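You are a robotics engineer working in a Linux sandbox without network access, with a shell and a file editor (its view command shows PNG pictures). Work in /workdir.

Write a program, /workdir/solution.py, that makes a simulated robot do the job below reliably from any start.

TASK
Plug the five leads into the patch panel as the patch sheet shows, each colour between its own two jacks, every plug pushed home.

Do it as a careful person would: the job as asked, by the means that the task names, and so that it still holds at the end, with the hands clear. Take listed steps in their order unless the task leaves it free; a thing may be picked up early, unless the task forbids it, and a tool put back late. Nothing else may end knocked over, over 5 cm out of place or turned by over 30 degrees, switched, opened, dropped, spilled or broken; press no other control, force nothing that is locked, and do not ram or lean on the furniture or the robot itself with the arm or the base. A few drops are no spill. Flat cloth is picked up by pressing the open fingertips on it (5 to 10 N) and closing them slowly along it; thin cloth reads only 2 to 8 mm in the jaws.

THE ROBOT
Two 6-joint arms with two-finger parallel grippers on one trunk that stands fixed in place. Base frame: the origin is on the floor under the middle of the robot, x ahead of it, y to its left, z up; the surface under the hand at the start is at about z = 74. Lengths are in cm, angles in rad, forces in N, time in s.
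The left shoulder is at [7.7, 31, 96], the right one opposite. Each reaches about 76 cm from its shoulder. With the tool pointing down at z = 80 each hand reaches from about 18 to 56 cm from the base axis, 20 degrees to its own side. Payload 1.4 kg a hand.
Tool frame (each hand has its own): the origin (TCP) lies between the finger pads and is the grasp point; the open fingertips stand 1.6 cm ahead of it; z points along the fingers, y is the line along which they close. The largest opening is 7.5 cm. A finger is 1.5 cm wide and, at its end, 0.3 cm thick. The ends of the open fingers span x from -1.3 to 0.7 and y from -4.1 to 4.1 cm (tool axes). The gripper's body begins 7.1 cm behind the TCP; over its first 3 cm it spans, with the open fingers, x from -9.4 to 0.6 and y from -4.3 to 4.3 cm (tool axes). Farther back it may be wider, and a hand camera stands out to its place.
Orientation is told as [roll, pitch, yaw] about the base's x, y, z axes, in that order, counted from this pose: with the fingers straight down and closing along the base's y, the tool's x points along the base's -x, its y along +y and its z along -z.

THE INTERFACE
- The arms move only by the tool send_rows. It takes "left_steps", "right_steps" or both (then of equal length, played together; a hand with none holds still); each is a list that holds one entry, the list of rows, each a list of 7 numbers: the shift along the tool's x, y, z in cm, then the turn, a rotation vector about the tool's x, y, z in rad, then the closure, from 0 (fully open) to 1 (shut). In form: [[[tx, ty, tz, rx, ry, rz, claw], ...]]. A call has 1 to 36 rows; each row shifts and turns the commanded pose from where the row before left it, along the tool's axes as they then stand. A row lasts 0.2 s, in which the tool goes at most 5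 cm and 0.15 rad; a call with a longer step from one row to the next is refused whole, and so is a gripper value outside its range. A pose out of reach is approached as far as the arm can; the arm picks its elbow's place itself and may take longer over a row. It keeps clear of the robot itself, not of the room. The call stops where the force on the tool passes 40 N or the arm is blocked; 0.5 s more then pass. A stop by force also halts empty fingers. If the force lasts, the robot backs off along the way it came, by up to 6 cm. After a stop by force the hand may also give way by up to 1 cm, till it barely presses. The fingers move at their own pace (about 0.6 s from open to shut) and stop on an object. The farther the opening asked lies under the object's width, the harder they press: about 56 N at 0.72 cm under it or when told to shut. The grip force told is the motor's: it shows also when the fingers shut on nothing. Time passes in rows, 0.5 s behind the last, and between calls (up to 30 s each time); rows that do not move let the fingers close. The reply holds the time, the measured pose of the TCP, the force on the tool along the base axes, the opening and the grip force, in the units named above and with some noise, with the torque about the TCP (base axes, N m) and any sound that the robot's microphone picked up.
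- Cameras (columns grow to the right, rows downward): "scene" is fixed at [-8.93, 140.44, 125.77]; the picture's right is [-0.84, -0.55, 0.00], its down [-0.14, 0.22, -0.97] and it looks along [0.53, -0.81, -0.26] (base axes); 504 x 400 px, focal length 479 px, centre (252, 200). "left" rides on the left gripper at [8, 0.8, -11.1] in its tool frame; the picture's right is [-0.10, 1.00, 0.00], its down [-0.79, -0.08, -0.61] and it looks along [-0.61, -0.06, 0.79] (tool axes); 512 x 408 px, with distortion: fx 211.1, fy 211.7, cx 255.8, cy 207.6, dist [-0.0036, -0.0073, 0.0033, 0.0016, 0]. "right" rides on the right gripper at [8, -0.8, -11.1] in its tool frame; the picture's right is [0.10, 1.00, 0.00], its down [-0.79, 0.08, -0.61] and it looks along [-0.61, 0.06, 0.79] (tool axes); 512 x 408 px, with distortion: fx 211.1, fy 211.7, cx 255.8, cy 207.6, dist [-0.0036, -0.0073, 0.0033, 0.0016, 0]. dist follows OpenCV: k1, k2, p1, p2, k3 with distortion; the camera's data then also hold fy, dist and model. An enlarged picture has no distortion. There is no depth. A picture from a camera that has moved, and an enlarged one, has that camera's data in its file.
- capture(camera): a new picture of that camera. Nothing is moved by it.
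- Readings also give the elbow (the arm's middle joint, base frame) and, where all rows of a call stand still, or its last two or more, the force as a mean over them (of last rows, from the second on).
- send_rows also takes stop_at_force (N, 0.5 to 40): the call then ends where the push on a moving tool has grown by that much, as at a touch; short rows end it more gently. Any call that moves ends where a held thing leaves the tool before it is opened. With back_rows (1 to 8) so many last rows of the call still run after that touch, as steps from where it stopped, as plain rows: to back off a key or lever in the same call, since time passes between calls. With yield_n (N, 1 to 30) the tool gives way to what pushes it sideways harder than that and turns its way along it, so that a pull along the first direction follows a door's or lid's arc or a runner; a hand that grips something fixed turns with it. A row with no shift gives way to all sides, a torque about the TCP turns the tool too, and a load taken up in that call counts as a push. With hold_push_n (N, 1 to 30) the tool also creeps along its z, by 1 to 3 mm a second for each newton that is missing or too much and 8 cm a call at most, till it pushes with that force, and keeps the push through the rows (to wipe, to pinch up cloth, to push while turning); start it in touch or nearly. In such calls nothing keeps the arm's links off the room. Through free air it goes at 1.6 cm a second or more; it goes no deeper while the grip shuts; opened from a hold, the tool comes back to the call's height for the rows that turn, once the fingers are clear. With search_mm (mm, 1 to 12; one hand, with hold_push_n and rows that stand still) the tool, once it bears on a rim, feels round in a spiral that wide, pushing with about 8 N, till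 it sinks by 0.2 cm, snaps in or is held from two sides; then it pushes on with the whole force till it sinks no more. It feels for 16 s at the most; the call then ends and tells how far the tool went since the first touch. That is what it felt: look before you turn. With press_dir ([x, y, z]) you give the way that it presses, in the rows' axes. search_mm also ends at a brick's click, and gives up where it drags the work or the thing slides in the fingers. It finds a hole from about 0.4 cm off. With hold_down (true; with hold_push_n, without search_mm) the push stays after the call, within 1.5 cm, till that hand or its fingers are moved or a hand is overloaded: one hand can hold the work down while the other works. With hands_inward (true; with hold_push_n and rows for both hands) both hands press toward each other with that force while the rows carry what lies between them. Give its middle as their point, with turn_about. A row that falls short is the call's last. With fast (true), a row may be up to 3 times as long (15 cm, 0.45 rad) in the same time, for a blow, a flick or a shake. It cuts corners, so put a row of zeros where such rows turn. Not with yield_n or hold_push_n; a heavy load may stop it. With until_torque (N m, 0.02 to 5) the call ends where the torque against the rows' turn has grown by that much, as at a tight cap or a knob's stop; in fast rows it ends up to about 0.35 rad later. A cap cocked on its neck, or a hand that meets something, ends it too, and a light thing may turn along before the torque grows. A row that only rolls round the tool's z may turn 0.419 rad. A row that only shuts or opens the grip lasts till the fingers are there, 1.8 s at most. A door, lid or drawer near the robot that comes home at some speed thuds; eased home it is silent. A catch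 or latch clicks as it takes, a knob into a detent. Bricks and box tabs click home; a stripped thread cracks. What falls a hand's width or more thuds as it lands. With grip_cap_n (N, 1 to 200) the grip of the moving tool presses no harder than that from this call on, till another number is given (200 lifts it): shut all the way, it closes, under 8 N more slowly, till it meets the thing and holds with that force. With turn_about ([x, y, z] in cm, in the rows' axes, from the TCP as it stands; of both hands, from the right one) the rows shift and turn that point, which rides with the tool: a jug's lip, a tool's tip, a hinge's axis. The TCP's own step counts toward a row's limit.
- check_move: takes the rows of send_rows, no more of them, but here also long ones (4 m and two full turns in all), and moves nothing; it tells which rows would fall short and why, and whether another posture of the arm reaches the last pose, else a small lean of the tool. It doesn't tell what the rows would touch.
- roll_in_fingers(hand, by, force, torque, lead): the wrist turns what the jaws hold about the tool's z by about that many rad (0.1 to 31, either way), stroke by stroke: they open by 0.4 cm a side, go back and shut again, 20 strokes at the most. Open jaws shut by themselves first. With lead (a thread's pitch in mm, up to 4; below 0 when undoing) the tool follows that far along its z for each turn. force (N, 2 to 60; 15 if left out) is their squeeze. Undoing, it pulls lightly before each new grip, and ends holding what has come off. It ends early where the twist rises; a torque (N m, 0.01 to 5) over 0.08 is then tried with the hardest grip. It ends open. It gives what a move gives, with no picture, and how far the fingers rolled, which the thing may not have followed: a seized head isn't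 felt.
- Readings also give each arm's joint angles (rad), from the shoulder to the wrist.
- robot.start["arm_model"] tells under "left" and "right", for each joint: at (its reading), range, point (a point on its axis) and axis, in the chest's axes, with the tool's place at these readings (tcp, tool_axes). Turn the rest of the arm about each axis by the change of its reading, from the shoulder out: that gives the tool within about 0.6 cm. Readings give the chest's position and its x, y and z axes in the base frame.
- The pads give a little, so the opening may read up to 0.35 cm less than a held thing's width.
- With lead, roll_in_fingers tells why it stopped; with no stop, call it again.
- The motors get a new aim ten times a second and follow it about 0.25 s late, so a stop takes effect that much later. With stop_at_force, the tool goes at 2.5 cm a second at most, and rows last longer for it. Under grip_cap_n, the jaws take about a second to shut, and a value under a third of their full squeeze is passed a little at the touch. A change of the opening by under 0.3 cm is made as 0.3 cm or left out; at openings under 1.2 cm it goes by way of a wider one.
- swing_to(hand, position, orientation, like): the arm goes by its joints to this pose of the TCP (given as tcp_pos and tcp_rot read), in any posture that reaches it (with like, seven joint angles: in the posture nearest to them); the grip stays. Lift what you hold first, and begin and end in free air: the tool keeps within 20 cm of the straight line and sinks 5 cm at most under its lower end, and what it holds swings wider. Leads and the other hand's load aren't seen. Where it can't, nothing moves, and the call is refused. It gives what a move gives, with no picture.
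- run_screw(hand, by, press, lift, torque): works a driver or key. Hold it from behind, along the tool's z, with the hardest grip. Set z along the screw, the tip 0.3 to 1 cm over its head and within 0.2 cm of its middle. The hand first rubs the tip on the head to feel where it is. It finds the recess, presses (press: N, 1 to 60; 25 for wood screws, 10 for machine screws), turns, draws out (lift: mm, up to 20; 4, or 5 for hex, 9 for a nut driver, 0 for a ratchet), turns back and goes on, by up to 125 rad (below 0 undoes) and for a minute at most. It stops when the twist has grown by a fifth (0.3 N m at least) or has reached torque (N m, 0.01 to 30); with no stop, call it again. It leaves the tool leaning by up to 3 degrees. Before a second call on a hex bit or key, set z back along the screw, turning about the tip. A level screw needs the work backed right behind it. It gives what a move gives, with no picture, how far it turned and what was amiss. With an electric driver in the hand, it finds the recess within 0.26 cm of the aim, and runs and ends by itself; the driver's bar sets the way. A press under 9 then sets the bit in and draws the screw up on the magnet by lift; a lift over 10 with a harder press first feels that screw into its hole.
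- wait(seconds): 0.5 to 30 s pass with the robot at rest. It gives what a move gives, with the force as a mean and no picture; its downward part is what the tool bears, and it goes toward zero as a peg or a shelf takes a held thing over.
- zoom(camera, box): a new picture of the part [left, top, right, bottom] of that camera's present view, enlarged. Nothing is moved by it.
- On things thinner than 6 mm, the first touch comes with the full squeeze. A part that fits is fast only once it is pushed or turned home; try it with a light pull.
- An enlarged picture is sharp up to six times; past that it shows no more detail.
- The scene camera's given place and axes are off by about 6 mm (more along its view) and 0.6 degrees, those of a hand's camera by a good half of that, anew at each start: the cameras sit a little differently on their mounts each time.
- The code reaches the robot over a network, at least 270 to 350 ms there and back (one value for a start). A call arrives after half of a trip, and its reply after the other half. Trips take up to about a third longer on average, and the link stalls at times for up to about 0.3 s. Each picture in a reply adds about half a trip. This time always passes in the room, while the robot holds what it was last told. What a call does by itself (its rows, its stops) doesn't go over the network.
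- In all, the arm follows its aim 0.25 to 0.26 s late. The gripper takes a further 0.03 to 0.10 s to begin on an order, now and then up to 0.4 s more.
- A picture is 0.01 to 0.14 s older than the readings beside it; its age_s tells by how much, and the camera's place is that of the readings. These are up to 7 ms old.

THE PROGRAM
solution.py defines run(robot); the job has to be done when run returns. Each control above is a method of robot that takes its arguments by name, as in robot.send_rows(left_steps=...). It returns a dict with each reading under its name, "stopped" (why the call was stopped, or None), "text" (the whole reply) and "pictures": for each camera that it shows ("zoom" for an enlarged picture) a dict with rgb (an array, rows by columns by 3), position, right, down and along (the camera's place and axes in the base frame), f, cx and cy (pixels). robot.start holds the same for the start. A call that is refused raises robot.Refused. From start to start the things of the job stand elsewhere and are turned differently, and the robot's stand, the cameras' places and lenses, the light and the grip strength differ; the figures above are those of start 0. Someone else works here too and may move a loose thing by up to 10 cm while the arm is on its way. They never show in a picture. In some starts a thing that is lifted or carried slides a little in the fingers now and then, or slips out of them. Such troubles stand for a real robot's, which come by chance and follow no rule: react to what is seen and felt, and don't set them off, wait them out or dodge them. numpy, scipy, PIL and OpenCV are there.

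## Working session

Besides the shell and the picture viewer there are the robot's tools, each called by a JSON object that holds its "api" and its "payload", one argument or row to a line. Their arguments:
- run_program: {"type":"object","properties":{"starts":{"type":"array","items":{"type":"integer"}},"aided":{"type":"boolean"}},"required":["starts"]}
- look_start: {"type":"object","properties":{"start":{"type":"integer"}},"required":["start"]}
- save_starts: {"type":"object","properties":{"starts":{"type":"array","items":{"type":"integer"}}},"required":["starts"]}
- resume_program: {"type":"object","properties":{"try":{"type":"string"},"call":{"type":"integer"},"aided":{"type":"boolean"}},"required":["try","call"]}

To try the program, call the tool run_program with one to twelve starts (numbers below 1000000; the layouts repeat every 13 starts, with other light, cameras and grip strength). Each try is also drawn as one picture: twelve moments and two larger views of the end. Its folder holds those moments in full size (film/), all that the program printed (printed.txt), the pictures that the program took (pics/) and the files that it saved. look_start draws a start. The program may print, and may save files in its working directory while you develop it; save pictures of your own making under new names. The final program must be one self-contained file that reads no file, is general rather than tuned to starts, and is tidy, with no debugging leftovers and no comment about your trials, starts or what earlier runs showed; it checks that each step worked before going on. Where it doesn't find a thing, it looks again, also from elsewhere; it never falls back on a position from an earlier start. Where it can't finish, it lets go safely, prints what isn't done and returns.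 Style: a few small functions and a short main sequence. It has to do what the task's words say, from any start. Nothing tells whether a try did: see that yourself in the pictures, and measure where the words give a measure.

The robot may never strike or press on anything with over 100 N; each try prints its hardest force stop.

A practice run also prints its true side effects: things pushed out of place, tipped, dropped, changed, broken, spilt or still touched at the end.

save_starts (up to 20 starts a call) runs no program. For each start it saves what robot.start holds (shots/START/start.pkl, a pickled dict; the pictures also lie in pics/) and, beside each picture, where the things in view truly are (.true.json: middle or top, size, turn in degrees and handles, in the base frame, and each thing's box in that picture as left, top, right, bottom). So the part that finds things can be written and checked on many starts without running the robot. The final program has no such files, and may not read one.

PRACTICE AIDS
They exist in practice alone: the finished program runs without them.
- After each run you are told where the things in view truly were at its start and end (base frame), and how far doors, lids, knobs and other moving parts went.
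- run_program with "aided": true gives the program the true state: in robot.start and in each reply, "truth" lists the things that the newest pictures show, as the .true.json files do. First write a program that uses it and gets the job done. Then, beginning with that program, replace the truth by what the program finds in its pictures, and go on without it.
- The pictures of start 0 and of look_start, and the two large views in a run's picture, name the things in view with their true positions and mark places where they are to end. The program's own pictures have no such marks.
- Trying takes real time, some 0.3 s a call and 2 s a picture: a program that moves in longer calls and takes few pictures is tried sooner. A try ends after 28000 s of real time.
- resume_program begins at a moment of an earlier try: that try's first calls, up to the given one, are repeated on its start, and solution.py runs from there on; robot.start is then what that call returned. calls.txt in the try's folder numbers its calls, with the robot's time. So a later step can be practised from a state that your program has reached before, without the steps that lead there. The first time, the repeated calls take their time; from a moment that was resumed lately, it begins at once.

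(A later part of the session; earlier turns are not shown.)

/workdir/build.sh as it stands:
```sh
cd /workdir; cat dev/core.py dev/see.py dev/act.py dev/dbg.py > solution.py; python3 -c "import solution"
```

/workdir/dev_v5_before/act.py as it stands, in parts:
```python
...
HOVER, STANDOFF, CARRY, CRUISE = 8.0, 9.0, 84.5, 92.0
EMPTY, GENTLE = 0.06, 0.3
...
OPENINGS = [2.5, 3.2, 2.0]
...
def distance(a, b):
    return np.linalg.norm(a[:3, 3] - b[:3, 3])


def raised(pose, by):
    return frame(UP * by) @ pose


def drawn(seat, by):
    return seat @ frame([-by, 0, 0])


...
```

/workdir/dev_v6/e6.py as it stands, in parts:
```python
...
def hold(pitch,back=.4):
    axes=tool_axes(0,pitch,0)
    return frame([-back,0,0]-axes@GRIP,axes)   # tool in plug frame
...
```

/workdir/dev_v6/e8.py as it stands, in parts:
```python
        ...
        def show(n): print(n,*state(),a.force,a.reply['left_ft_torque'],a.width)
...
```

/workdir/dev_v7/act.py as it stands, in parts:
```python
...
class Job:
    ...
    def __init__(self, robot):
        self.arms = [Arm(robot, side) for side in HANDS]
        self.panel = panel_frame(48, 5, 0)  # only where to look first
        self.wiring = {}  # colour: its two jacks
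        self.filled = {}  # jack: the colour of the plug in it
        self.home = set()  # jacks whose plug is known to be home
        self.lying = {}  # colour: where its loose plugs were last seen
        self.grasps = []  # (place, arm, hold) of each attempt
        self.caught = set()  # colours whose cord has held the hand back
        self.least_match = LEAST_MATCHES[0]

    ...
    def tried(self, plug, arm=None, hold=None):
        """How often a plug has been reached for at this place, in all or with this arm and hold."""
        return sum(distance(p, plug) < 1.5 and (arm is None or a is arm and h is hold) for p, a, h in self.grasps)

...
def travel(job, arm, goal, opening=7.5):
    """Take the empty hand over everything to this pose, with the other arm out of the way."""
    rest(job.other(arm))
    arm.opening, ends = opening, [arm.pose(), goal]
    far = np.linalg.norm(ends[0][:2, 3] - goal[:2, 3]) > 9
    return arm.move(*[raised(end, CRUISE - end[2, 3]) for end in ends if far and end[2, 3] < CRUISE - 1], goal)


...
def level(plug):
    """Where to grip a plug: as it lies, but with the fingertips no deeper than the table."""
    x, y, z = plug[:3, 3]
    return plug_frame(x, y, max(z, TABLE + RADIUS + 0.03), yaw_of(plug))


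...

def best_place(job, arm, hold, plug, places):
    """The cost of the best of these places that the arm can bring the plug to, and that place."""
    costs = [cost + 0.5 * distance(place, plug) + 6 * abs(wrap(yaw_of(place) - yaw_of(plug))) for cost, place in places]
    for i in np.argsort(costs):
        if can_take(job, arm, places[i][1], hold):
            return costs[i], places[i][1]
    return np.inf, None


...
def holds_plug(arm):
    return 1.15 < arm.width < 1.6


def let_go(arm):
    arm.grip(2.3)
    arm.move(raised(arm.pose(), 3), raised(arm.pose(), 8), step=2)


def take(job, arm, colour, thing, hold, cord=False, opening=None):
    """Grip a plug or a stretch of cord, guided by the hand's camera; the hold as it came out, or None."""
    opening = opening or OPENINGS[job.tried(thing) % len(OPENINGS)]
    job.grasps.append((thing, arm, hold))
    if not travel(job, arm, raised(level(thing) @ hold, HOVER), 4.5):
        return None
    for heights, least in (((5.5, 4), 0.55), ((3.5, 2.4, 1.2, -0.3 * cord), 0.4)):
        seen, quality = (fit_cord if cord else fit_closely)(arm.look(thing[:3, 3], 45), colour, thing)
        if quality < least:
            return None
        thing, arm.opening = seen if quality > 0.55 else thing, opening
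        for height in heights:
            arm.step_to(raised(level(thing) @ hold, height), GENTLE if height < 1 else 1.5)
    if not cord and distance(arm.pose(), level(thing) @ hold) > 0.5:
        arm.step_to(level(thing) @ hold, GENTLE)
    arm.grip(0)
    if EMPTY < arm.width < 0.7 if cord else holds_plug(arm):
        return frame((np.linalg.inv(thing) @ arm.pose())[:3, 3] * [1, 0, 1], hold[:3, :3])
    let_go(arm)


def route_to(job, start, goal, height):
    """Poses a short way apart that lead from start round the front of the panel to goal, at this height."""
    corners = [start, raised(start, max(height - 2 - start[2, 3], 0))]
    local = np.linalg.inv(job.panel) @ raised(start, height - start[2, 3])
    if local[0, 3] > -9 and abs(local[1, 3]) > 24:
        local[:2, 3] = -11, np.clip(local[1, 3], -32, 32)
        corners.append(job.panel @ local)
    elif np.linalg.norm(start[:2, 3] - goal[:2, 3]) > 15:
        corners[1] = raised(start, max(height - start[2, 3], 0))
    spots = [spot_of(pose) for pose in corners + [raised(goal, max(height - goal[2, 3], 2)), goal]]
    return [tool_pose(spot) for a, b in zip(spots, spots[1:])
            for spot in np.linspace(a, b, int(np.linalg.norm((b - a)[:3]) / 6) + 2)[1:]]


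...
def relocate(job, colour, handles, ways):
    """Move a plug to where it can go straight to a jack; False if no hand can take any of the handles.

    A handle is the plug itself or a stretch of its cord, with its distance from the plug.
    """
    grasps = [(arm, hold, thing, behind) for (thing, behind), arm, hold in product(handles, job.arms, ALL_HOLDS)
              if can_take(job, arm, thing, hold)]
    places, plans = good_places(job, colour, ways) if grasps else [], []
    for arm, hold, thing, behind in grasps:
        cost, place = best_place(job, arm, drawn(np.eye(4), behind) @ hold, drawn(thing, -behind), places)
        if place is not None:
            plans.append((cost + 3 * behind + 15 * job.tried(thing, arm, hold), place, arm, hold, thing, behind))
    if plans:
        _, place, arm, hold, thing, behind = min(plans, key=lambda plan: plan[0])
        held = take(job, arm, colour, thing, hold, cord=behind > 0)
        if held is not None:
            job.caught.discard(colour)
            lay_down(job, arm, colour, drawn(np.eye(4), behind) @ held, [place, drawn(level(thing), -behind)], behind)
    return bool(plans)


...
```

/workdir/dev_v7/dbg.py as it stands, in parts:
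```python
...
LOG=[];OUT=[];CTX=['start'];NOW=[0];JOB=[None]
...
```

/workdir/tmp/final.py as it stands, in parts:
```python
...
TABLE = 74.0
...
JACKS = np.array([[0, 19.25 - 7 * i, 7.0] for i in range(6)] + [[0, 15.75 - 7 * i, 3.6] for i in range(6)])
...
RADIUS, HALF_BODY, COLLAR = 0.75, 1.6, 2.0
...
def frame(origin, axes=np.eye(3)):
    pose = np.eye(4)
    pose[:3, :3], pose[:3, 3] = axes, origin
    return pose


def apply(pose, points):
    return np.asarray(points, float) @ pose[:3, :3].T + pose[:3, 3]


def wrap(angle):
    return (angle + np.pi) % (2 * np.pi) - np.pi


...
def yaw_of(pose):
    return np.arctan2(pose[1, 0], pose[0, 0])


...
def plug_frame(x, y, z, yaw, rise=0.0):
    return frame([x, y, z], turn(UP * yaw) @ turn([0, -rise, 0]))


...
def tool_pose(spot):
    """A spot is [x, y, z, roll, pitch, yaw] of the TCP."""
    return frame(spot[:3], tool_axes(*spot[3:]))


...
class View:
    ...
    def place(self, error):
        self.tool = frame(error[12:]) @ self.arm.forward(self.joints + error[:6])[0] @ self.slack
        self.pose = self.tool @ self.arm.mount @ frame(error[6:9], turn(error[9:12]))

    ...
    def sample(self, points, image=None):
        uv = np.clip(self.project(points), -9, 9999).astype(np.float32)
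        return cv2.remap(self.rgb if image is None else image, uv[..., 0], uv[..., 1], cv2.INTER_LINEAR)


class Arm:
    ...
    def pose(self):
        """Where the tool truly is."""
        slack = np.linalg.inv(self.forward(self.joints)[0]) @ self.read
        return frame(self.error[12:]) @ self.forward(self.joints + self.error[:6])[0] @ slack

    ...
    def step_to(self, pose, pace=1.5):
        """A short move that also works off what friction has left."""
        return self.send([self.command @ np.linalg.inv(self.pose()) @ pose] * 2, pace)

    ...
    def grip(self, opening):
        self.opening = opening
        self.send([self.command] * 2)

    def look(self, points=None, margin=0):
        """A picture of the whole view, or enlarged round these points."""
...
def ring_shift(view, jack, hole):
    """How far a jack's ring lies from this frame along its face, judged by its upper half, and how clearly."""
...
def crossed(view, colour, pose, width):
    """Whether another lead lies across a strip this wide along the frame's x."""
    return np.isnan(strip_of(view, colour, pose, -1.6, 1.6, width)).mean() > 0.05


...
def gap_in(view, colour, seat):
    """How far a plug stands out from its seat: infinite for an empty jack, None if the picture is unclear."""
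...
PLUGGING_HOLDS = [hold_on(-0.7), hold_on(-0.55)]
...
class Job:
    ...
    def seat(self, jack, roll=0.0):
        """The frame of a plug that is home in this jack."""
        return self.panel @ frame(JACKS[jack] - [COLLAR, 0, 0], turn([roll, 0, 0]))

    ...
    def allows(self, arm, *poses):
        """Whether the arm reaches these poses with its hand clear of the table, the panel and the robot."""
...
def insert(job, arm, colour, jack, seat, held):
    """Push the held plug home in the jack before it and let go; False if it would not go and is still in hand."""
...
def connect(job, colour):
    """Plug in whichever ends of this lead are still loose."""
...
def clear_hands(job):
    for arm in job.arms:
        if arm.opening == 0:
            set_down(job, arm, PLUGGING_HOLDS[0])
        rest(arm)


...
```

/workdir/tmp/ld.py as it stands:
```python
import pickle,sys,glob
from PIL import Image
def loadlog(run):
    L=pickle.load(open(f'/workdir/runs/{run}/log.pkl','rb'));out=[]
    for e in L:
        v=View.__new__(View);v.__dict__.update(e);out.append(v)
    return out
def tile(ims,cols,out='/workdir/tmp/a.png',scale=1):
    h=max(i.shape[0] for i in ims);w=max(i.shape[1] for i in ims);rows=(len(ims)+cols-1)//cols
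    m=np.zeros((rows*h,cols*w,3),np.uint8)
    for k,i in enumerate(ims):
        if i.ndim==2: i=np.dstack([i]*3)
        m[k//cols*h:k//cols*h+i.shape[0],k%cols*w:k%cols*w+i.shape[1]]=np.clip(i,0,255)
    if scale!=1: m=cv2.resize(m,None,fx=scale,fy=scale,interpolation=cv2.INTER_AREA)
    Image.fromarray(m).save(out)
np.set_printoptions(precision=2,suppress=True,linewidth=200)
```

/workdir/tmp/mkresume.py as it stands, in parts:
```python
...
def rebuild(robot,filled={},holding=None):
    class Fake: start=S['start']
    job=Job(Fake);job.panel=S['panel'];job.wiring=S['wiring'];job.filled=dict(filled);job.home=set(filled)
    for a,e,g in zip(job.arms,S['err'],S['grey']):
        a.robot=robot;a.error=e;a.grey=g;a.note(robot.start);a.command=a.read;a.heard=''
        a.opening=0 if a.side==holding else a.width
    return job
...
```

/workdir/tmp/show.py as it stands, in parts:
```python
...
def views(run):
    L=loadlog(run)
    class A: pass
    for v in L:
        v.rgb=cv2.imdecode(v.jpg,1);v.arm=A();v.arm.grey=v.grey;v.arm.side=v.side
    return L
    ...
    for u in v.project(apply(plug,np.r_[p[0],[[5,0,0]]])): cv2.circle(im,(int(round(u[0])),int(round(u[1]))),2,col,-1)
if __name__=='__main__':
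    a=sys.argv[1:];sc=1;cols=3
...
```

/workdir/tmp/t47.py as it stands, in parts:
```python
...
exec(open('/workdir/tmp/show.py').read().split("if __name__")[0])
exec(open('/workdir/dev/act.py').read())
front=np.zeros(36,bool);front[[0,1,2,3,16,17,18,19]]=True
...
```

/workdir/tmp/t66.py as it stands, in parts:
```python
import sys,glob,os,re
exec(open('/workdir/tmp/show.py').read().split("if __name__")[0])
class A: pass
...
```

```bash
cd /workdir && python3 - <<'E'
s=open('dev/act.py').read()
old=s[s.index('def take(job'):s.index('def route_to')]
new='''def take(job, arm, colour, thing, hold, cord=False, opening=None):
    """Grip a plug or a stretch of cord, guided by the hand's camera; the hold as it came out, or None."""
    wary = thing[2, 3] < TABLE + 2 and not (cord or colour in job.caught or job.tried(thing))
    opening = opening or OPENINGS[job.tried(thing) % len(OPENINGS)]
    job.grasps.append((thing, arm, hold))
    if not travel(job, arm, raised(level(thing) @ hold, HOVER), 4.5):
        return None
    for heights, least in (((5.5, 4), 0.55), ((3.5, 2.4, 1.2, -0.3 * cord), 0.4)):
        view = arm.look(thing[:3, 3], 45)
        seen, quality = (fit_cord if cord else fit_closely)(view, colour, thing)
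        if quality < least:
            return None
        if wary and crossed(view, colour, seen, 1):
            job.caught.add(colour)
            return None
        thing, arm.opening, wary = seen if quality > 0.55 else thing, opening, False
        for height in heights:
            arm.step_to(raised(level(thing) @ hold, height), GENTLE if height < 1 else 1.5)
    if not cord and 0.5 < distance(arm.pose(), level(thing) @ hold) < 1.1:
        arm.step_to(level(thing) @ hold, GENTLE)
    arm.grip(0)
    if EMPTY < arm.width < 0.7 if cord else holds_plug(arm):
        return frame((np.linalg.inv(thing) @ arm.pose())[:3, 3] * [1, 0, 1], hold[:3, :3])
    let_go(arm)


'''
s=s.replace(old,new)
old="drawn(np.eye(4), behind) @ hold, drawn(thing, -behind), places)"
assert old in s
s=s.replace(old,"drawn(np.eye(4), behind) @ hold, drawn(thing, behind), places)")
old='''    A handle is the plug itself or a stretch of its cord, with its distance from the plug.
'''
new='''    A handle is the plug itself or a stretch of its cord, with its distance from the plug. A cord is rather pulled
    along its own way, which draws the plug out from under other leads.
'''
assert old in s;s=s.replace(old,new)
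old='''def best_place(job, arm, hold, plug, places):
    """The cost of the best of these places that the arm can bring the plug to, and that place."""
    costs = [cost + 0.5 * distance(place, plug) + 6 * abs(wrap(yaw_of(place) - yaw_of(plug))) for cost, place in places]
'''
new='''def best_place(job, arm, hold, wish, places):
    """The cost of the best of these places near wish that the arm can bring a plug to, and that place."""
    costs = [cost + 0.5 * distance(place, wish) + 6 * abs(wrap(yaw_of(place) - yaw_of(wish))) for cost, place in places]
'''
assert old in s;s=s.replace(old,new)
old="# colours whose cord has held the hand back"
assert old in s;s=s.replace(old,"# colours that another lead covers or holds back")
open('dev/act.py','w').write(s)
E
head -3 runs/033_start64/calls.txt; awk '{print}' runs/033_start64/calls.txt | grep -n " 11[78][0-9]\.\| 7[23][0-9]\." | cut -c1-150 | head -40
```

```text
1 3.4 s send_rows
2 5.7 s send_rows
3 6.1 s zoom
380:380 721.3 s send_rows
381:381 722.8 s send_rows
382:382 723.2 s zoom
383:383 728.3 s send_rows
384:384 728.6 s zoom
385:385 730.8 s send_rows
386:386 731.2 s zoom
387:387 732.7 s zoom
388:388 736.7 s send_rows
389:389 737.1 s zoom
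390:390 739.1 s send_rows
607:607 1170.1 s send_rows
608:608 1172.1 s send_rows
609:609 1173.6 s send_rows
610:610 1175.1 s send_rows
611:611 1176.8 s send_rows
612:612 1179.7 s send_rows
613:613 1182.6 s send_rows
614:614 1184.1 s send_rows
615:615 1185.4 s send_rows
616:616 1186.7 s send_rows
617:617 1188.0 s send_rows
618:618 1188.4 s zoom
```

```bash
cd /workdir && grep -n "connect (, " runs/033_start64/trace.txt; cat > dev/r8.py <<'E'
def _run(robot):
    job=rebuild(robot,{2:'white',9:'white',1:'red',8:'red',0:'yellow',7:'yellow',10:'blue'},'left');arm=job.arms[0]
    hold=PLUGGING_HOLDS[0];held=frame([.41,0,.3])@hold;seat=job.seat(5)
    def truth(tag):
        r=robot.capture(camera='left')
        t=[e for e in r['truth'] if 'blue jack' in str(e)]
        print(tag,[{k:v for k,v in e.items() if k not in('box','name','size')} for e in t], arm.heard)
    global push,let_go
    p0,l0=push,let_go
    def push(*a,**k):
        r=p0(*a,**k);truth('push %s'%(a[4:],));return r
    def let_go(arm):
        l0(arm);truth('let go')
    print(insert(job,arm,'blue',5,seat,held))
    truth('end')
    clear_hands(job)
E
python3 tmp/mkresume.py 033_start64 dev/r8.py
```

```text
29:   98 > connect (, white)
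81:  288 > connect (, red)
130:  446 > connect (, yellow)
183:  637 > connect (, blue)
329: 1240 > connect (, green)
```

{"api": "resume_program", "payload": {
  "try": "033_start64",
  "call": 614,
  "aided": true
}}

```text
start 64: the program ran to its end; ended at 1276 s after 40 calls; force stops 0; side effects: none; picture: runs/034_start64/film.png
truly, at the start (base frame, cm): red patch lead middle [27.2, -24.4, 74.3]; red jack plug middle [37.9, -14.8, 74.7], turned -57.0 degrees; red jack plug middle [40.5, -18.9, 74.7], turned -57.0 degrees; yellow patch lead middle [43.2, -30.9, 74.3]; yellow jack plug middle [57.5, -29.5, 74.7], turned -94.0 degrees; yellow jack plug middle [57.2, -34.3, 74.7], turned -94.0 degrees; green patch lead middle [32.4, 42.5, 74.3]; green jack plug middle [46.2, 46.5, 74.7], turned -83.0 degrees; green jack plug middle [46.7, 41.7, 74.7], turned -83.0 degrees; blue patch lead middle [45.4, 39.5, 74.3]; blue jack plug middle [59.7, 42.6, 74.7], turned -106.0 degrees; blue jack plug middle [58.3, 38.0, 74.7], turned -106.0 degrees; white patch lead middle [42.2, 11.1, 74.3]; white jack plug middle [33.4, 22.4, 74.7], turned 30.0 degrees; white jack plug middle [37.5, 24.8, 74.7], turned 30.0 degrees
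truly, at the end (base frame, cm): red patch lead middle [34.4, 11.7, 76.6]; red jack plug middle [47.1, 5.7, 77.8], turned -90.0 degrees; red jack plug middle [47.1, 16.2, 81.2], turned -90.0 degrees; yellow patch lead middle [35.5, 14.7, 79.6]; yellow jack plug middle [47.1, 12.7, 77.8], turned -90.0 degrees; yellow jack plug middle [47.1, 23.2, 81.2], turned -90.0 degrees; green patch lead middle [32.3, 42.7, 74.3]; green jack plug middle [46.2, 46.5, 74.7], turned -83.0 degrees; green jack plug middle [46.6, 41.7, 74.7], turned -86.0 degrees; blue patch lead middle [36.2, -16.9, 75.7]; blue jack plug middle [38.0, -15.6, 75.4], turned -147.0 degrees; blue jack plug middle [47.1, -8.3, 77.8], turned -90.0 degrees; white patch lead middle [39.7, 2.0, 76.0]; white jack plug middle [47.1, 9.2, 81.2], turned -90.0 degrees; white jack plug middle [47.1, -1.3, 77.8], turned -90.0 degrees
push (4, 0, 0) [{'centre': [44.3, -11.6, 82.4], 'yaw': -78.0, 'tilt': 108, 'foot_top_z': [80.2, 84.6]}, {'centre': [47.1, -8.3, 77.8], 'yaw': -90.0, 'tilt': 90, 'foot_top_z': [77.0, 78.6]}] 
push (6, 0.1, 0) [{'centre': [44.3, -11.7, 81.9], 'yaw': -79.0, 'tilt': 108, 'foot_top_z': [79.7, 84.1]}, {'centre': [47.1, -8.3, 77.8], 'yaw': -90.0, 'tilt': 90, 'foot_top_z': [77.0, 78.6]}] 
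push (4, 0, 0.8) [{'centre': [44.3, -11.6, 81.2], 'yaw': -79.0, 'tilt': 108, 'foot_top_z': [79.0, 83.4]}, {'centre': [47.1, -8.3, 77.8], 'yaw': -90.0, 'tilt': 90, 'foot_top_z': [77.0, 78.6]}] 
push (8, 0.1, 0) [{'centre': [44.3, -11.4, 81.5], 'yaw': -78.0, 'tilt': 110, 'foot_top_z': [79.3, 83.8]}, {'centre': [47.1, -8.3, 77.8], 'yaw': -90.0, 'tilt': 90, 'foot_top_z': [77.0, 78.6]}] 
push (10,) [{'centre': [44.3, -11.4, 81.5], 'yaw': -78.0, 'tilt': 109, 'foot_top_z': [79.3, 83.8]}, {'centre': [47.1, -8.3, 77.8], 'yaw': -90.0, 'tilt': 90, 'foot_top_z': [77.0, 78.6]}] 
push (14,) [{'centre': [44.3, -11.4, 81.5], 'yaw': -78.0, 'tilt': 110, 'foot_top_z': [79.2, 83.8]}, {'centre': [47.1, -8.3, 77.8], 'yaw': -90.0, 'tilt': 90, 'foot_top_z': [77.0, 78.6]}] 
push (18,) [{'centre': [44.4, -11.4, 81.2], 'yaw': -76.0, 'tilt': 115, 'foot_top_z': [78.6, 83.8]}, {'centre': [47.1, -8.3, 77.8], 'yaw': -90.0, 'tilt': 90, 'foot_top_z': [77.0, 78.6]}] 
push (21,) [{'centre': [47.2, -10.2, 82.3], 'yaw': -64.0, 'tilt': 175, 'foot_top_z': [78.3, 86.3]}, {'centre': [47.1, -8.3, 77.8], 'yaw': -90.0, 'tilt': 90, 'foot_top_z': [77.0, 78.6]}] 
push (0,) [{'centre': [46.5, -11.1, 82.6], 'yaw': -66.0, 'tilt': 172, 'foot_top_z': [78.6, 86.6]}, {'centre': [47.1, -8.3, 77.8], 'yaw': -90.0, 'tilt': 90, 'foot_top_z': [77.0, 78.6]}] 
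push (-3,) [{'centre': [41.3, -11.5, 80.6], 'yaw': -68.0, 'tilt': 168, 'foot_top_z': [76.5, 84.6]}, {'centre': [47.1, -8.3, 77.8], 'yaw': -90.0, 'tilt': 90, 'foot_top_z': [77.0, 78.6]}] 
push (0,) [{'centre': [41.5, -11.2, 81.1], 'yaw': -67.0, 'tilt': 170, 'foot_top_z': [77.1, 85.1]}, {'centre': [47.1, -8.3, 77.8], 'yaw': -90.0, 'tilt': 90, 'foot_top_z': [77.0, 78.6]}] 
False
end [{'centre': [37.2, -11.6, 82.5], 'yaw': -66.0, 'tilt': 172, 'foot_top_z': [78.5, 86.5]}, {'centre': [47.1, -8.3, 77.8], 'yaw': -90.0, 'tilt': 90, 'foot_top_z': [77.0, 78.6]}] 
let go [{'centre': [38.0, -15.6, 75.4], 'yaw': -147.0, 'tilt': 106, 'foot_top_z': [73.3, 77.5]}, {'centre': [47.1, -8.3, 77.8], 'yaw': -90.0, 'tilt': 90, 'foot_top_z': [77.0, 78.6]}] 
home 7
```

```bash
cd /workdir && tail -3 runs/033_start64/calls.txt; cat > dev/r9.py <<'E'
def _run(robot):
    filled={2:'white',9:'white',1:'red',8:'red',0:'yellow',7:'yellow',10:'blue',5:'blue',3:'green',6:'green'}
    job=rebuild(robot,filled)
    for arm in job.arms:
        for jack in sorted(filled,key=lambda j:JACKS[j,1]):
            seat=job.seat(jack)
            for pitch,dx in((-.1,0),):
                pose=tool_pose([seat[0,3]+dx,seat[1,3],87.5,0,pitch,0])
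                ok=job.allows(arm,pose)
                print(arm.side,jack,ok)
                if ok:
                    travel(job,arm,pose)
                    v=arm.look(seat[:3,3],35);LOG[v.n].update(seat=seat,colour=filled[jack],j=jack)
    clear_hands(job)
E
python3 tmp/mkresume.py 033_start64 dev/r9.py
```

```text
751 1451.3 s send_rows
752 1451.7 s zoom
753 1455.2 s send_rows
```

{"api": "resume_program", "payload": {
  "try": "033_start64",
  "call": 753
}}

```text
start 64: the program ran to its end; ended at 1490 s after 22 calls; force stops 0; side effects: none; picture: runs/035_start64/film.png
truly, at the start (base frame, cm): red patch lead middle [27.2, -24.4, 74.3]; red jack plug middle [37.9, -14.8, 74.7], turned -57.0 degrees; red jack plug middle [40.5, -18.9, 74.7], turned -57.0 degrees; yellow patch lead middle [43.2, -30.9, 74.3]; yellow jack plug middle [57.5, -29.5, 74.7], turned -94.0 degrees; yellow jack plug middle [57.2, -34.3, 74.7], turned -94.0 degrees; green patch lead middle [32.4, 42.5, 74.3]; green jack plug middle [46.2, 46.5, 74.7], turned -83.0 degrees; green jack plug middle [46.7, 41.7, 74.7], turned -83.0 degrees; blue patch lead middle [45.4, 39.5, 74.3]; blue jack plug middle [59.7, 42.6, 74.7], turned -106.0 degrees; blue jack plug middle [58.3, 38.0, 74.7], turned -106.0 degrees; white patch lead middle [42.2, 11.1, 74.3]; white jack plug middle [33.4, 22.4, 74.7], turned 30.0 degrees; white jack plug middle [37.5, 24.8, 74.7], turned 30.0 degrees
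truly, at the end (base frame, cm): red patch lead middle [34.4, 11.6, 76.7]; red jack plug middle [47.1, 5.7, 77.8], turned -90.0 degrees; red jack plug middle [47.1, 16.2, 81.2], turned -90.0 degrees; yellow patch lead middle [38.9, 15.7, 77.9]; yellow jack plug middle [47.1, 12.7, 77.8], turned -90.0 degrees; yellow jack plug middle [47.1, 23.2, 81.2], turned -91.0 degrees; green patch lead middle [34.8, 10.9, 77.8]; green jack plug middle [47.1, 2.2, 81.2], turned -90.0 degrees; green jack plug middle [47.1, 19.7, 77.8], turned -90.0 degrees; blue patch lead middle [38.6, -17.2, 78.9]; blue jack plug middle [46.9, -11.8, 81.2], turned -91.0 degrees; blue jack plug middle [47.1, -8.3, 77.8], turned -90.0 degrees; white patch lead middle [39.7, 2.0, 76.0]; white jack plug middle [47.1, 9.2, 81.2], turned -90.0 degrees; white jack plug middle [47.1, -1.3, 77.8], turned -90.0 degrees
left 5 False
left 10 False
left 9 False
left 3 True
left 8 True
left 2 True
left 7 True
left 1 True
left 6 True
left 0 True
right 5 True
right 10 True
right 9 True
right 3 False
right 8 False
right 2 False
right 7 False
right 1 False
right 6 False
right 0 False
home 10
```

```bash
cd /workdir && sh build.sh && ls runs/035_start64 && python3 tmp/show.py -c5 -s0.6 035_start64 0 1 2 3 4 5 6 7 8 9
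```

```text
calls.txt
film
film.png
log.pkl
pics
printed.txt
solution.py
state.pkl
trace.txt
```

View /workdir/tmp/a.png

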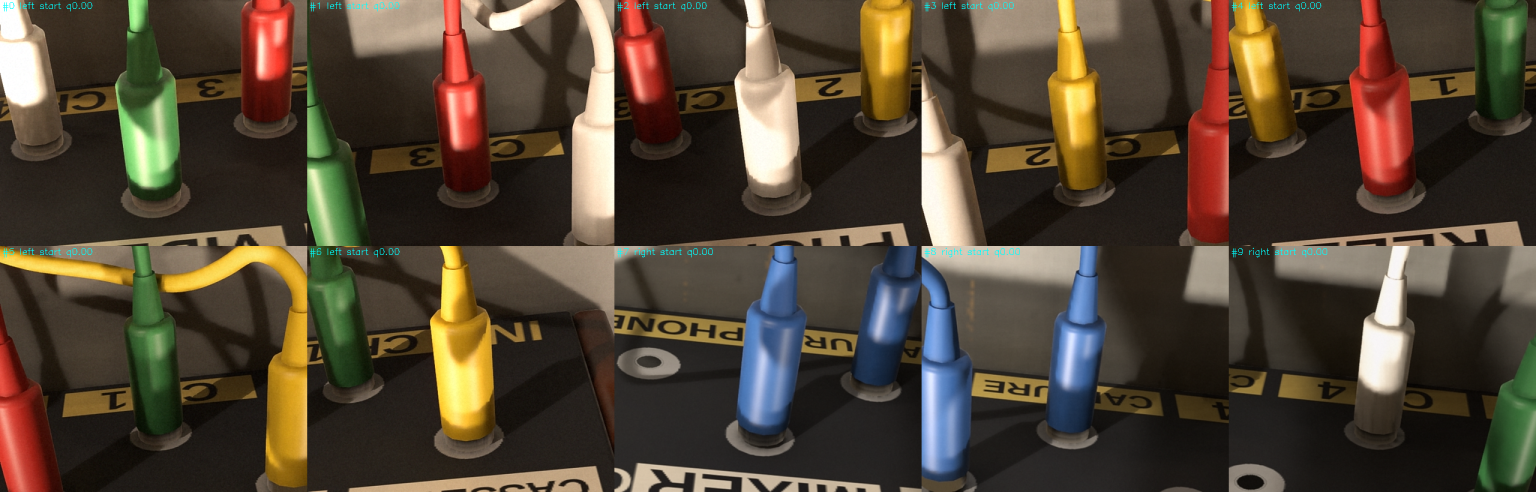

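```bash
cd /workdir && cat > tmp/t67.py <<'E'
import sys,glob,os
exec(open('/workdir/tmp/show.py').read().split("if __name__")[0])
L=views('035_start64');ims=[]
for i,v in enumerate(L):
    ring=drawn(v.seat,-COLLAR);sh,q=ring_shift(v,ring,False)
    print(i,v.j,v.colour,'gap',gap_in(v,v.colour,v.seat),sh,'%.2f'%q,'eye',apply(np.linalg.inv(ring),v.pose[:3,3]))
    ys,xs=np.arange(-1.6,1.6,.012),np.arange(-1.5,1.1,.012)
    g=np.stack(np.broadcast_arrays(xs[:,None],ys[None],0.0),-1)
    im=v.sample(apply(ring@frame(sh),g));im=(255*(im/255.)**.6).astype(np.uint8)
    cv2.putText(im,'%d j%d'%(i,v.j),(3,14),0,.5,(0,255,255),1);ims.append(im)
tile(ims,5)
E
python3 tmp/t67.py
```

```text
0 3 green gap -0.10000000000000003 [ 0.   -0.1   0.33] 0.91 eye [-11.52   0.52  17.27]
1 8 red gap -0.050000000000000044 [0.   0.02 0.3 ] 0.92 eye [-11.47   0.43  20.62]
2 2 white gap -0.04166666666666671 [0.   0.06 0.31] 0.94 eye [-11.36   0.43  17.3 ]
3 7 yellow gap -0.01666666666666672 [0.   0.02 0.23] 0.93 eye [-11.35   0.38  20.75]
4 1 red gap -0.014285714285714337 [0.   0.04 0.18] 0.96 eye [-11.39   0.45  17.33]
5 6 green gap -0.08333333333333337 [0.   0.02 0.1 ] 0.93 eye [-11.33   0.39  20.73]
6 0 yellow gap -5.551115123125783e-17 [0.   0.04 0.15] 0.96 eye [-11.24   0.43  17.33]
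7 5 blue gap 0.06249999999999993 [0.   0.02 0.12] 0.96 eye [-11.34  -1.12  17.8 ]
8 10 blue gap -0.02500000000000005 [0.   0.03 0.04] 0.95 eye [-11.53  -1.17  20.98]
9 9 white gap -5.551115123125783e-17 [0.   0.02 0.23] 0.92 eye [-11.48  -1.2   21.14]
```

View /workdir/tmp/a.png

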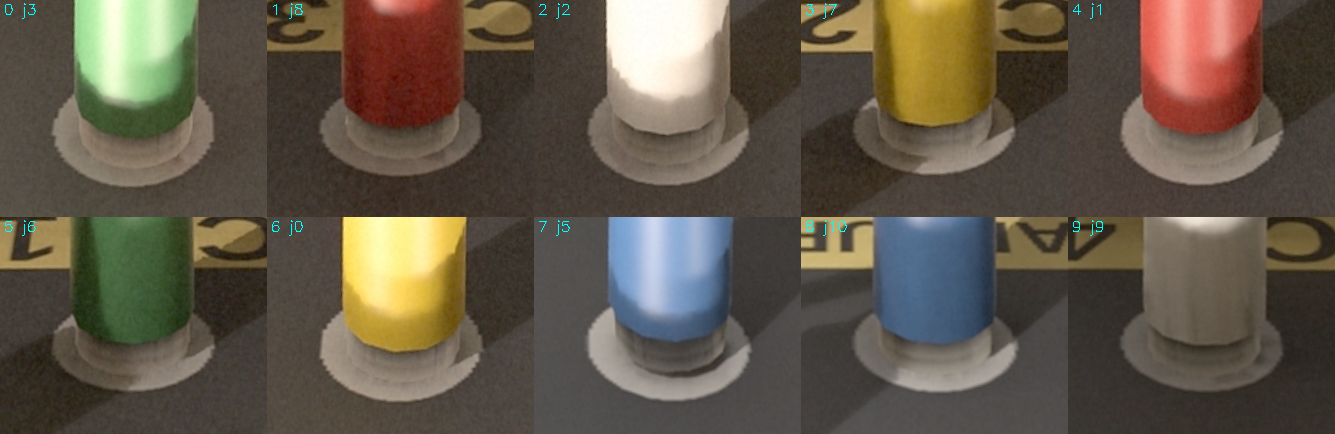

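```bash
cd /workdir; grep -n "connect (, " runs/033_start61/trace.txt; grep " 52[0-9]\.. s" runs/033_start61/calls.txt; cat > dev/r10.py <<'E'
def _run(robot):
    job=rebuild(robot,{2:'white',9:'white',8:'red',10:'blue',5:'blue'})
    job.lying={'red':[plug_frame(56,-25,74.7,0)],'yellow':[plug_frame(44.6,-37.7,74.7,-.2),plug_frame(43.5,-42.3,74.7,-.2)]}
    connect(job,'red')
    clear_hands(job)
E
python3 tmp/mkresume.py 033_start61 dev/r10.py
```

```text
32:   92 > connect (, white)
82:  263 > connect (, blue)
132:  427 > connect (, red)
219:  807 > connect (, green)
269:  962 > connect (, yellow)
286 520.7 s send_rows
287 522.9 s send_rows
288 524.4 s send_rows
289 524.7 s zoom
290 529.0 s send_rows
291 529.4 s zoom
```

{"api": "resume_program", "payload": {
  "try": "033_start61",
  "call": 289
}}

```text
start 61: the program ran to its end; ended at 696 s after 78 calls; force stops 0; side effects: none; picture: runs/036_start61/film.png
truly, at the start (base frame, cm): red patch lead middle [43.9, -22.7, 74.3]; red jack plug middle [58.0, -25.7, 74.7], turned -112.0 degrees; red jack plug middle [56.2, -30.2, 74.7], turned -112.0 degrees; yellow patch lead middle [30.3, -36.7, 74.3]; yellow jack plug middle [44.6, -37.7, 74.7], turned -103.0 degrees; yellow jack plug middle [43.5, -42.3, 74.7], turned -103.0 degrees; green patch lead middle [29.1, 46.5, 74.3]; green jack plug middle [43.5, 46.2, 74.7], turned -100.0 degrees; green jack plug middle [42.7, 41.5, 74.7], turned -100.0 degrees; blue patch lead middle [28.1, 33.9, 74.3]; blue jack plug middle [42.5, 34.5, 74.7], turned -98.0 degrees; blue jack plug middle [41.9, 29.7, 74.7], turned -98.0 degrees; white patch lead middle [30.4, 10.4, 74.3]; white jack plug middle [24.5, 23.5, 74.7], turned 15.0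 degrees; white jack plug middle [29.1, 24.8, 74.7], turned 15.0 degrees
truly, at the end (base frame, cm): red patch lead middle [36.4, 14.4, 76.4]; red jack plug middle [47.1, 16.2, 81.2], turned -91.0 degrees; red jack plug middle [47.1, 5.7, 77.8], turned -90.0 degrees; yellow patch lead middle [30.3, -36.7, 74.3]; yellow jack plug middle [44.6, -37.7, 74.7], turned -103.0 degrees; yellow jack plug middle [43.5, -42.3, 74.7], turned -103.0 degrees; green patch lead middle [29.1, 46.5, 74.3]; green jack plug middle [43.5, 46.2, 74.7], turned -100.0 degrees; green jack plug middle [42.7, 41.5, 74.7], turned -100.0 degrees; blue patch lead middle [33.6, -11.1, 76.9]; blue jack plug middle [47.1, -11.8, 81.2], turned -90.0 degrees; blue jack plug middle [47.1, -8.3, 77.8], turned -90.0 degrees; white patch lead middle [42.7, -0.3, 76.1]; white jack plug middle [47.1, 9.2, 81.2], turned -90.0 degrees; white jack plug middle [47.1, -1.3, 77.8], turned -91.0 degrees
home 6
```

```bash
cd /workdir && cut -c1-200 runs/036_start61/trace.txt | grep -v "fit aim\|push (\|steps"; cat > dev/r11.py <<'E'
def _run(robot):
    job=rebuild(robot,{2:'white',9:'white',1:'red',8:'red',0:'yellow',7:'yellow',10:'blue'})
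    job.lying={'blue':[plug_frame(57.8,42.9,74.7,0)],'green':[plug_frame(46.2,46.5,74.7,.1),plug_frame(46.7,41.7,74.7,.1)]}
    connect(job,'blue')
    clear_hands(job)
E
python3 tmp/mkresume.py 033_start64 dev/r11.py
```

```text
    0 > connect (, red)
  529     wide #0 right red 0 [ 45.59 -34.33  92.78]
  532     wide #1 right red 11 [ 37.95 -28.28  94.51]
  532      verify red #2 <35.5 -10.8 74.7 y-69 r-4> q0.90
  532   plans 3 of ways l0.70:1:0.00 r0.70:1:0.15 l0.55:1:0.00 r0.55:1:0.30 -> ('left', 1, 0.0)
  543      fit take red #3 <35.8 -11.2 74.7 y-71 r1> q0.96 d [0.48 0.17 0.  ] [-0.   -0.08 -0.03]
  543   crossed #3 red <35.8 -11.2 74.7 y-71 r1>
  543    take left red <35.5 -10.8 74.7 y-69 r-4> pitch,yaw [-0.7  0. ] -> None 4.48
  552     wide #4 right red 11 [34.79 -2.48 94.68]
  552      verify red #5 <35.5 -10.8 74.7 y-70 r1> q0.93
  552   plans 0 of ways l0.70:1:0.00 r0.70:1:0.15 l0.55:1:0.00 r0.55:1:0.30 -> None
  552   free_cord #4 red ((<33.8 -6.0 74.8 y-70 r0>, 5.00), (<33.3 -4.6 74.8 y-70 r0>, 6.50), (<32.9 -3.2 74.8 y-70 r0>, 8.00), (<32.5 -1.7 74.8 y-70 r0>, 9.50), (<32.0 -0.3 74.8 y-70 r0>, 11.00), (<3
  571      fit cord red #6 <33.8 -6.0 74.8 y-70 r0> q1.00 d [0. 0. 0.] [ 0.  0. -0.]
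  574      fit cord red #7 <34.0 -6.0 74.8 y-70 r0> q1.00 d [0.  0.2 0. ] [ 0.  0. -0.]
  582    take left red <33.8 -6.0 74.8 y-70 r0> pitch,yaw [-0.7  0. ] -> [ 0.02 -0.    0.19] 0.24
  592    carry True T[ 30.59 -14.27  77.87   0.    -0.7   -1.21] 0.24 dev 1.0 0.2 0.5 0.5 0.9 0.2
  599    laid (<32.8 -19.9 74.8 y-69 r0>, <35.5 -10.8 74.8 y-70 r0>) (<32.9 -20.1 77.0 y-69 r0>)
  607     wide #8 right red 12 [ 27.9  -28.15  90.93]
  607      verify red #9 <32.3 -19.1 74.8 y-63 r-6> q0.99
  607   plans 4 of ways l0.70:1:0.00 r0.70:1:0.15 l0.55:1:0.00 r0.55:1:0.30 -> ('left', 1, 0.0)
  618      fit take red #10 <33.3 -19.9 74.7 y-61 r-5> q0.99 d [1.15 0.49 0.  ] [ 0.   -0.03  0.03]
  622      fit take red #11 <33.6 -20.3 74.6 y-60 r-3> q0.91 d [0.52 0.13 0.  ] [ 0.   -0.04  0.02]
  630    take left red <32.3 -19.1 74.8 y-63 r-6> pitch,yaw [-0.7  0. ] -> [-0.04 -0.    0.41] 1.36
  645    carry True T[35.84 16.31 82.24 -0.   -0.7  -0.01] 1.36 dev 1.5 0.2 0.3 0.3 0.5 0.4 0.6 0.6 0.8
  649      ring #12 [ 0.    0.16 -0.11] q0.84
  660    enter True
  678    ! left push {'heard': 'snap'} [46.27 16.52 82.03 -0.   -0.81 -0.01]
  686    snapped True
  691      seen #13 red -0.11
  691    gap 1 -0.11
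  691 < connect None
```

{"api": "resume_program", "payload": {
  "try": "033_start64",
  "call": 382
}}

```text
start 64: the program ran to its end; ended at 1080 s after 190 calls; force stops 0; side effects: none; picture: runs/037_start64/film.png
truly, at the start (base frame, cm): red patch lead middle [27.2, -24.4, 74.3]; red jack plug middle [37.9, -14.8, 74.7], turned -57.0 degrees; red jack plug middle [40.5, -18.9, 74.7], turned -57.0 degrees; yellow patch lead middle [43.2, -30.9, 74.3]; yellow jack plug middle [57.5, -29.5, 74.7], turned -94.0 degrees; yellow jack plug middle [57.2, -34.3, 74.7], turned -94.0 degrees; green patch lead middle [32.4, 42.5, 74.3]; green jack plug middle [46.2, 46.5, 74.7], turned -83.0 degrees; green jack plug middle [46.7, 41.7, 74.7], turned -83.0 degrees; blue patch lead middle [45.4, 39.5, 74.3]; blue jack plug middle [59.7, 42.6, 74.7], turned -106.0 degrees; blue jack plug middle [58.3, 38.0, 74.7], turned -106.0 degrees; white patch lead middle [42.2, 11.1, 74.3]; white jack plug middle [33.4, 22.4, 74.7], turned 30.0 degrees; white jack plug middle [37.5, 24.8, 74.7], turned 30.0 degrees
truly, at the end (base frame, cm): red patch lead middle [34.4, 11.9, 76.8]; red jack plug middle [47.1, 5.7, 77.8], turned -90.0 degrees; red jack plug middle [47.1, 16.2, 81.2], turned -90.0 degrees; yellow patch lead middle [37.0, 15.5, 79.6]; yellow jack plug middle [47.1, 12.7, 77.8], turned -90.0 degrees; yellow jack plug middle [47.1, 23.2, 81.2], turned -90.0 degrees; green patch lead middle [32.3, 42.7, 74.3]; green jack plug middle [46.2, 46.5, 74.7], turned -83.0 degrees; green jack plug middle [46.6, 41.7, 74.7], turned -86.0 degrees; blue patch lead middle [37.6, -16.1, 78.5]; blue jack plug middle [47.1, -11.8, 81.2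], turned -90.0 degrees; blue jack plug middle [47.1, -8.3, 77.8], turned -90.0 degrees; white patch lead middle [39.9, 1.9, 76.0]; white jack plug middle [47.1, 9.2, 81.2], turned -90.0 degrees; white jack plug middle [47.1, -1.3, 77.8], turned -90.0 degrees
home 8
```

```bash
cd /workdir && sh build.sh; cut -c1-190 runs/037_start64/trace.txt | grep -v "fit aim\|push (\|steps\|fit take\|fit cord\|ring #"
```

```text
    0 > connect (, blue)
  728     wide #0 left blue 2 [45.76 41.94 92.07]
  728      verify blue #1 <35.4 20.7 74.7 y98 r19> q0.50
  728      verify blue #2 <35.5 20.8 74.8 y93 r18> q0.45
  733     wide #3 left blue 5 [38.04 35.98 93.75]
  733      verify blue #4 <35.1 19.8 74.7 y38 r0> q0.99
  733   plans 4 of ways l0.70:5:0.00 r0.70:5:0.00 l0.55:5:-0.15 r0.55:5:0.00 -> ('left', 5, 0.0)
  751    take left blue <35.1 19.8 74.7 y38 r0> pitch,yaw [-0.7  0. ] -> [0.07 0.   0.05] 1.33
  763    carry False T[ 35.57 -11.71  81.87   0.    -0.7   -0.  ] 1.37 dev 0.4 0.4 0.6 0.8 1.2 4.3
  772    carry True T[34.27 19.21 77.65  0.   -0.7   0.66] 1.33 dev 0.2 1.5 0.1 0.2 0.2 0.3
  779    laid (<35.1 19.8 74.8 y38 r0>) (<35.2 19.7 77.1 y38 r-0>)
  782     wide #7 left blue 4 [35.06 10.46 94.33]
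  782      verify blue #8 <34.9 19.6 74.7 y42 r-1> q0.97
  782   plans 0 of ways l0.70:5:0.00 r0.70:5:0.00 l0.55:5:-0.15 r0.55:5:0.00 -> None
  782   free_cord #7 blue ((<30.8 8.4 74.8 y77 r0>, 12.50))
  813    take right blue <30.8 8.4 74.8 y77 r0> pitch,yaw [-0.05  0.  ] -> [ 0.08  0.   -0.18] 0.29
  833    carry False T[ 24.55 -30.03  77.67   0.    -0.05   0.9 ] 0.29 dev 1.1 0.3 0.5 0.7 0.5 0.4 0.4 0.5 0.5 0.7 3.3
  851    carry True T[30.74  8.08 77.6   0.   -0.05  1.34] 0.29 dev 0.4 0.3 0.2 0.2 0.2 0.2 0.6 0.7 0.2 0.4 0.5
  857    laid (<32.6 -20.0 74.8 y52 r0>, <33.7 20.6 74.8 y77 r0>) (<33.9 21.1 77.1 y77 r1>)
  866     wide #11 left blue 7 [35.02 10.39 94.42]
  866      verify blue #12 <47.3 -10.2 74.8 y3 r3> q0.87
  866      verify blue #13 <29.6 10.3 74.7 y-132 r-1> q0.35
  866      verify blue #14 <28.2 6.6 74.7 y-110 r-0> q0.38
  866      verify blue #15 <28.2 6.6 74.8 y-111 r0> q0.39
  866      verify blue #16 <27.2 3.1 74.7 y-114 r-1> q0.43
  875     wide #17 left blue 6 [40.12 18.07 90.56]
  875      verify blue #18 <38.2 14.9 74.7 y1 r3> q0.80
  875      verify blue #19 <27.9 5.5 74.7 y-108 r-1> q0.33
  875      verify blue #20 <28.8 7.1 74.7 y-120 r1> q0.30
  875      verify blue #21 <27.4 3.5 74.8 y-95 r2> q0.41
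  875      verify blue #22 <29.4 9.6 74.7 y-131 r1> q0.38
  875   plans 0 of ways l0.70:5:0.00 r0.70:5:0.00 l0.55:5:-0.15 r0.55:5:0.00 -> None
  875   free_cord #17 blue ((<28.9 8.0 74.8 y53 r0>, 12.50))
  907    take right blue <28.9 8.0 74.8 y53 r0> pitch,yaw [-0.05  0.  ] -> [-0.02  0.   -0.16] 0.25
  927    carry False T[ 24.49 -30.11  77.7    0.    -0.05   0.9 ] 0.25 dev 0.9 0.1 0.1 0.2 0.2 0.2 0.2 0.4 0.5 1.4 3.8
  945    carry True T[28.61  7.67 77.63  0.   -0.05  0.92] 0.25 dev 0.2 1.3 0.2 0.1 0.2 0.3 0.7 0.4 0.5 0.5 0.7
  952    laid (<32.6 -20.0 74.8 y52 r0>, <36.4 18.0 74.8 y53 r0>) (<36.9 18.3 77.6 y53 r1>)
  960     wide #25 left blue 5 [40.11 17.99 90.5 ]
  960      verify blue #26 <29.3 5.7 74.7 y-138 r2> q0.38
  960      verify blue #27 <29.3 5.7 74.7 y-138 r2> q0.38
  960      verify blue #28 <27.7 4.2 74.7 y98 r3> q0.50
  960      verify blue #29 <40.4 11.2 74.7 y-20 r-6> q0.70
  960      verify blue #30 <40.4 11.2 74.7 y-20 r-7> q0.76
  960   plans 0 of ways l0.70:5:0.00 r0.70:5:0.00 l0.55:5:-0.15 r0.55:5:0.00 -> None
  960   free_cord #25 blue ()
  960   plans 4 of ways l0.70:5:0.00 r0.70:5:0.00 l0.55:5:-0.15 r0.55:5:0.00 -> ('left', 5, 0.0)
  986    take left blue <40.4 11.2 74.7 y-20 r-7> pitch,yaw [-0.7  0. ] -> None 2.3
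  989     wide #33 left blue 8 [34.99 10.1  94.64]
  989      verify blue #34 <47.5 -10.1 74.8 y3 r3> q0.88
  989      verify blue #35 <40.7 10.3 74.7 y-16 r-6> q0.99
  989   plans 0 of ways l0.70:5:0.00 r0.70:5:0.00 l0.55:5:-0.15 r0.55:5:0.00 -> None
  989   free_cord #33 blue ()
  989   plans 4 of ways l0.70:5:0.00 r0.70:5:0.00 l0.55:5:-0.15 r0.55:5:0.00 -> ('right', 5, 0.0)
 1016    take right blue <40.7 10.3 74.7 y-16 r-6> pitch,yaw [-0.7  0. ] -> [ 0.07 -0.   -0.05] 1.37
 1028    carry True T[ 35.57 -11.71  81.78   0.    -0.7   -0.  ] 1.37 dev 1.9 1.8 2.2 0.5 0.5 0.4 0.5
 1050    enter True
 1062    ! right push {'heard': 'snap'} [ 45.12 -12.02  82.1    0.03  -0.72  -0.03]
 1071    snapped True
 1076      seen #39 blue -0.06
 1076    gap 5 -0.06
 1076 < connect None
```

```bash
cd /workdir && python3 tmp/show.py -c3 -s0.95 037_start64 7 9 11 17 25 33; ls runs/037_start64/film
```

```text
00_0s.png
01_38s.png
02_74s.png
03_125s.png
04_181s.png
05_261s.png
06_370s.png
07_506s.png
08_664s.png
09_825s.png
10_964s.png
11_1080s.png
```

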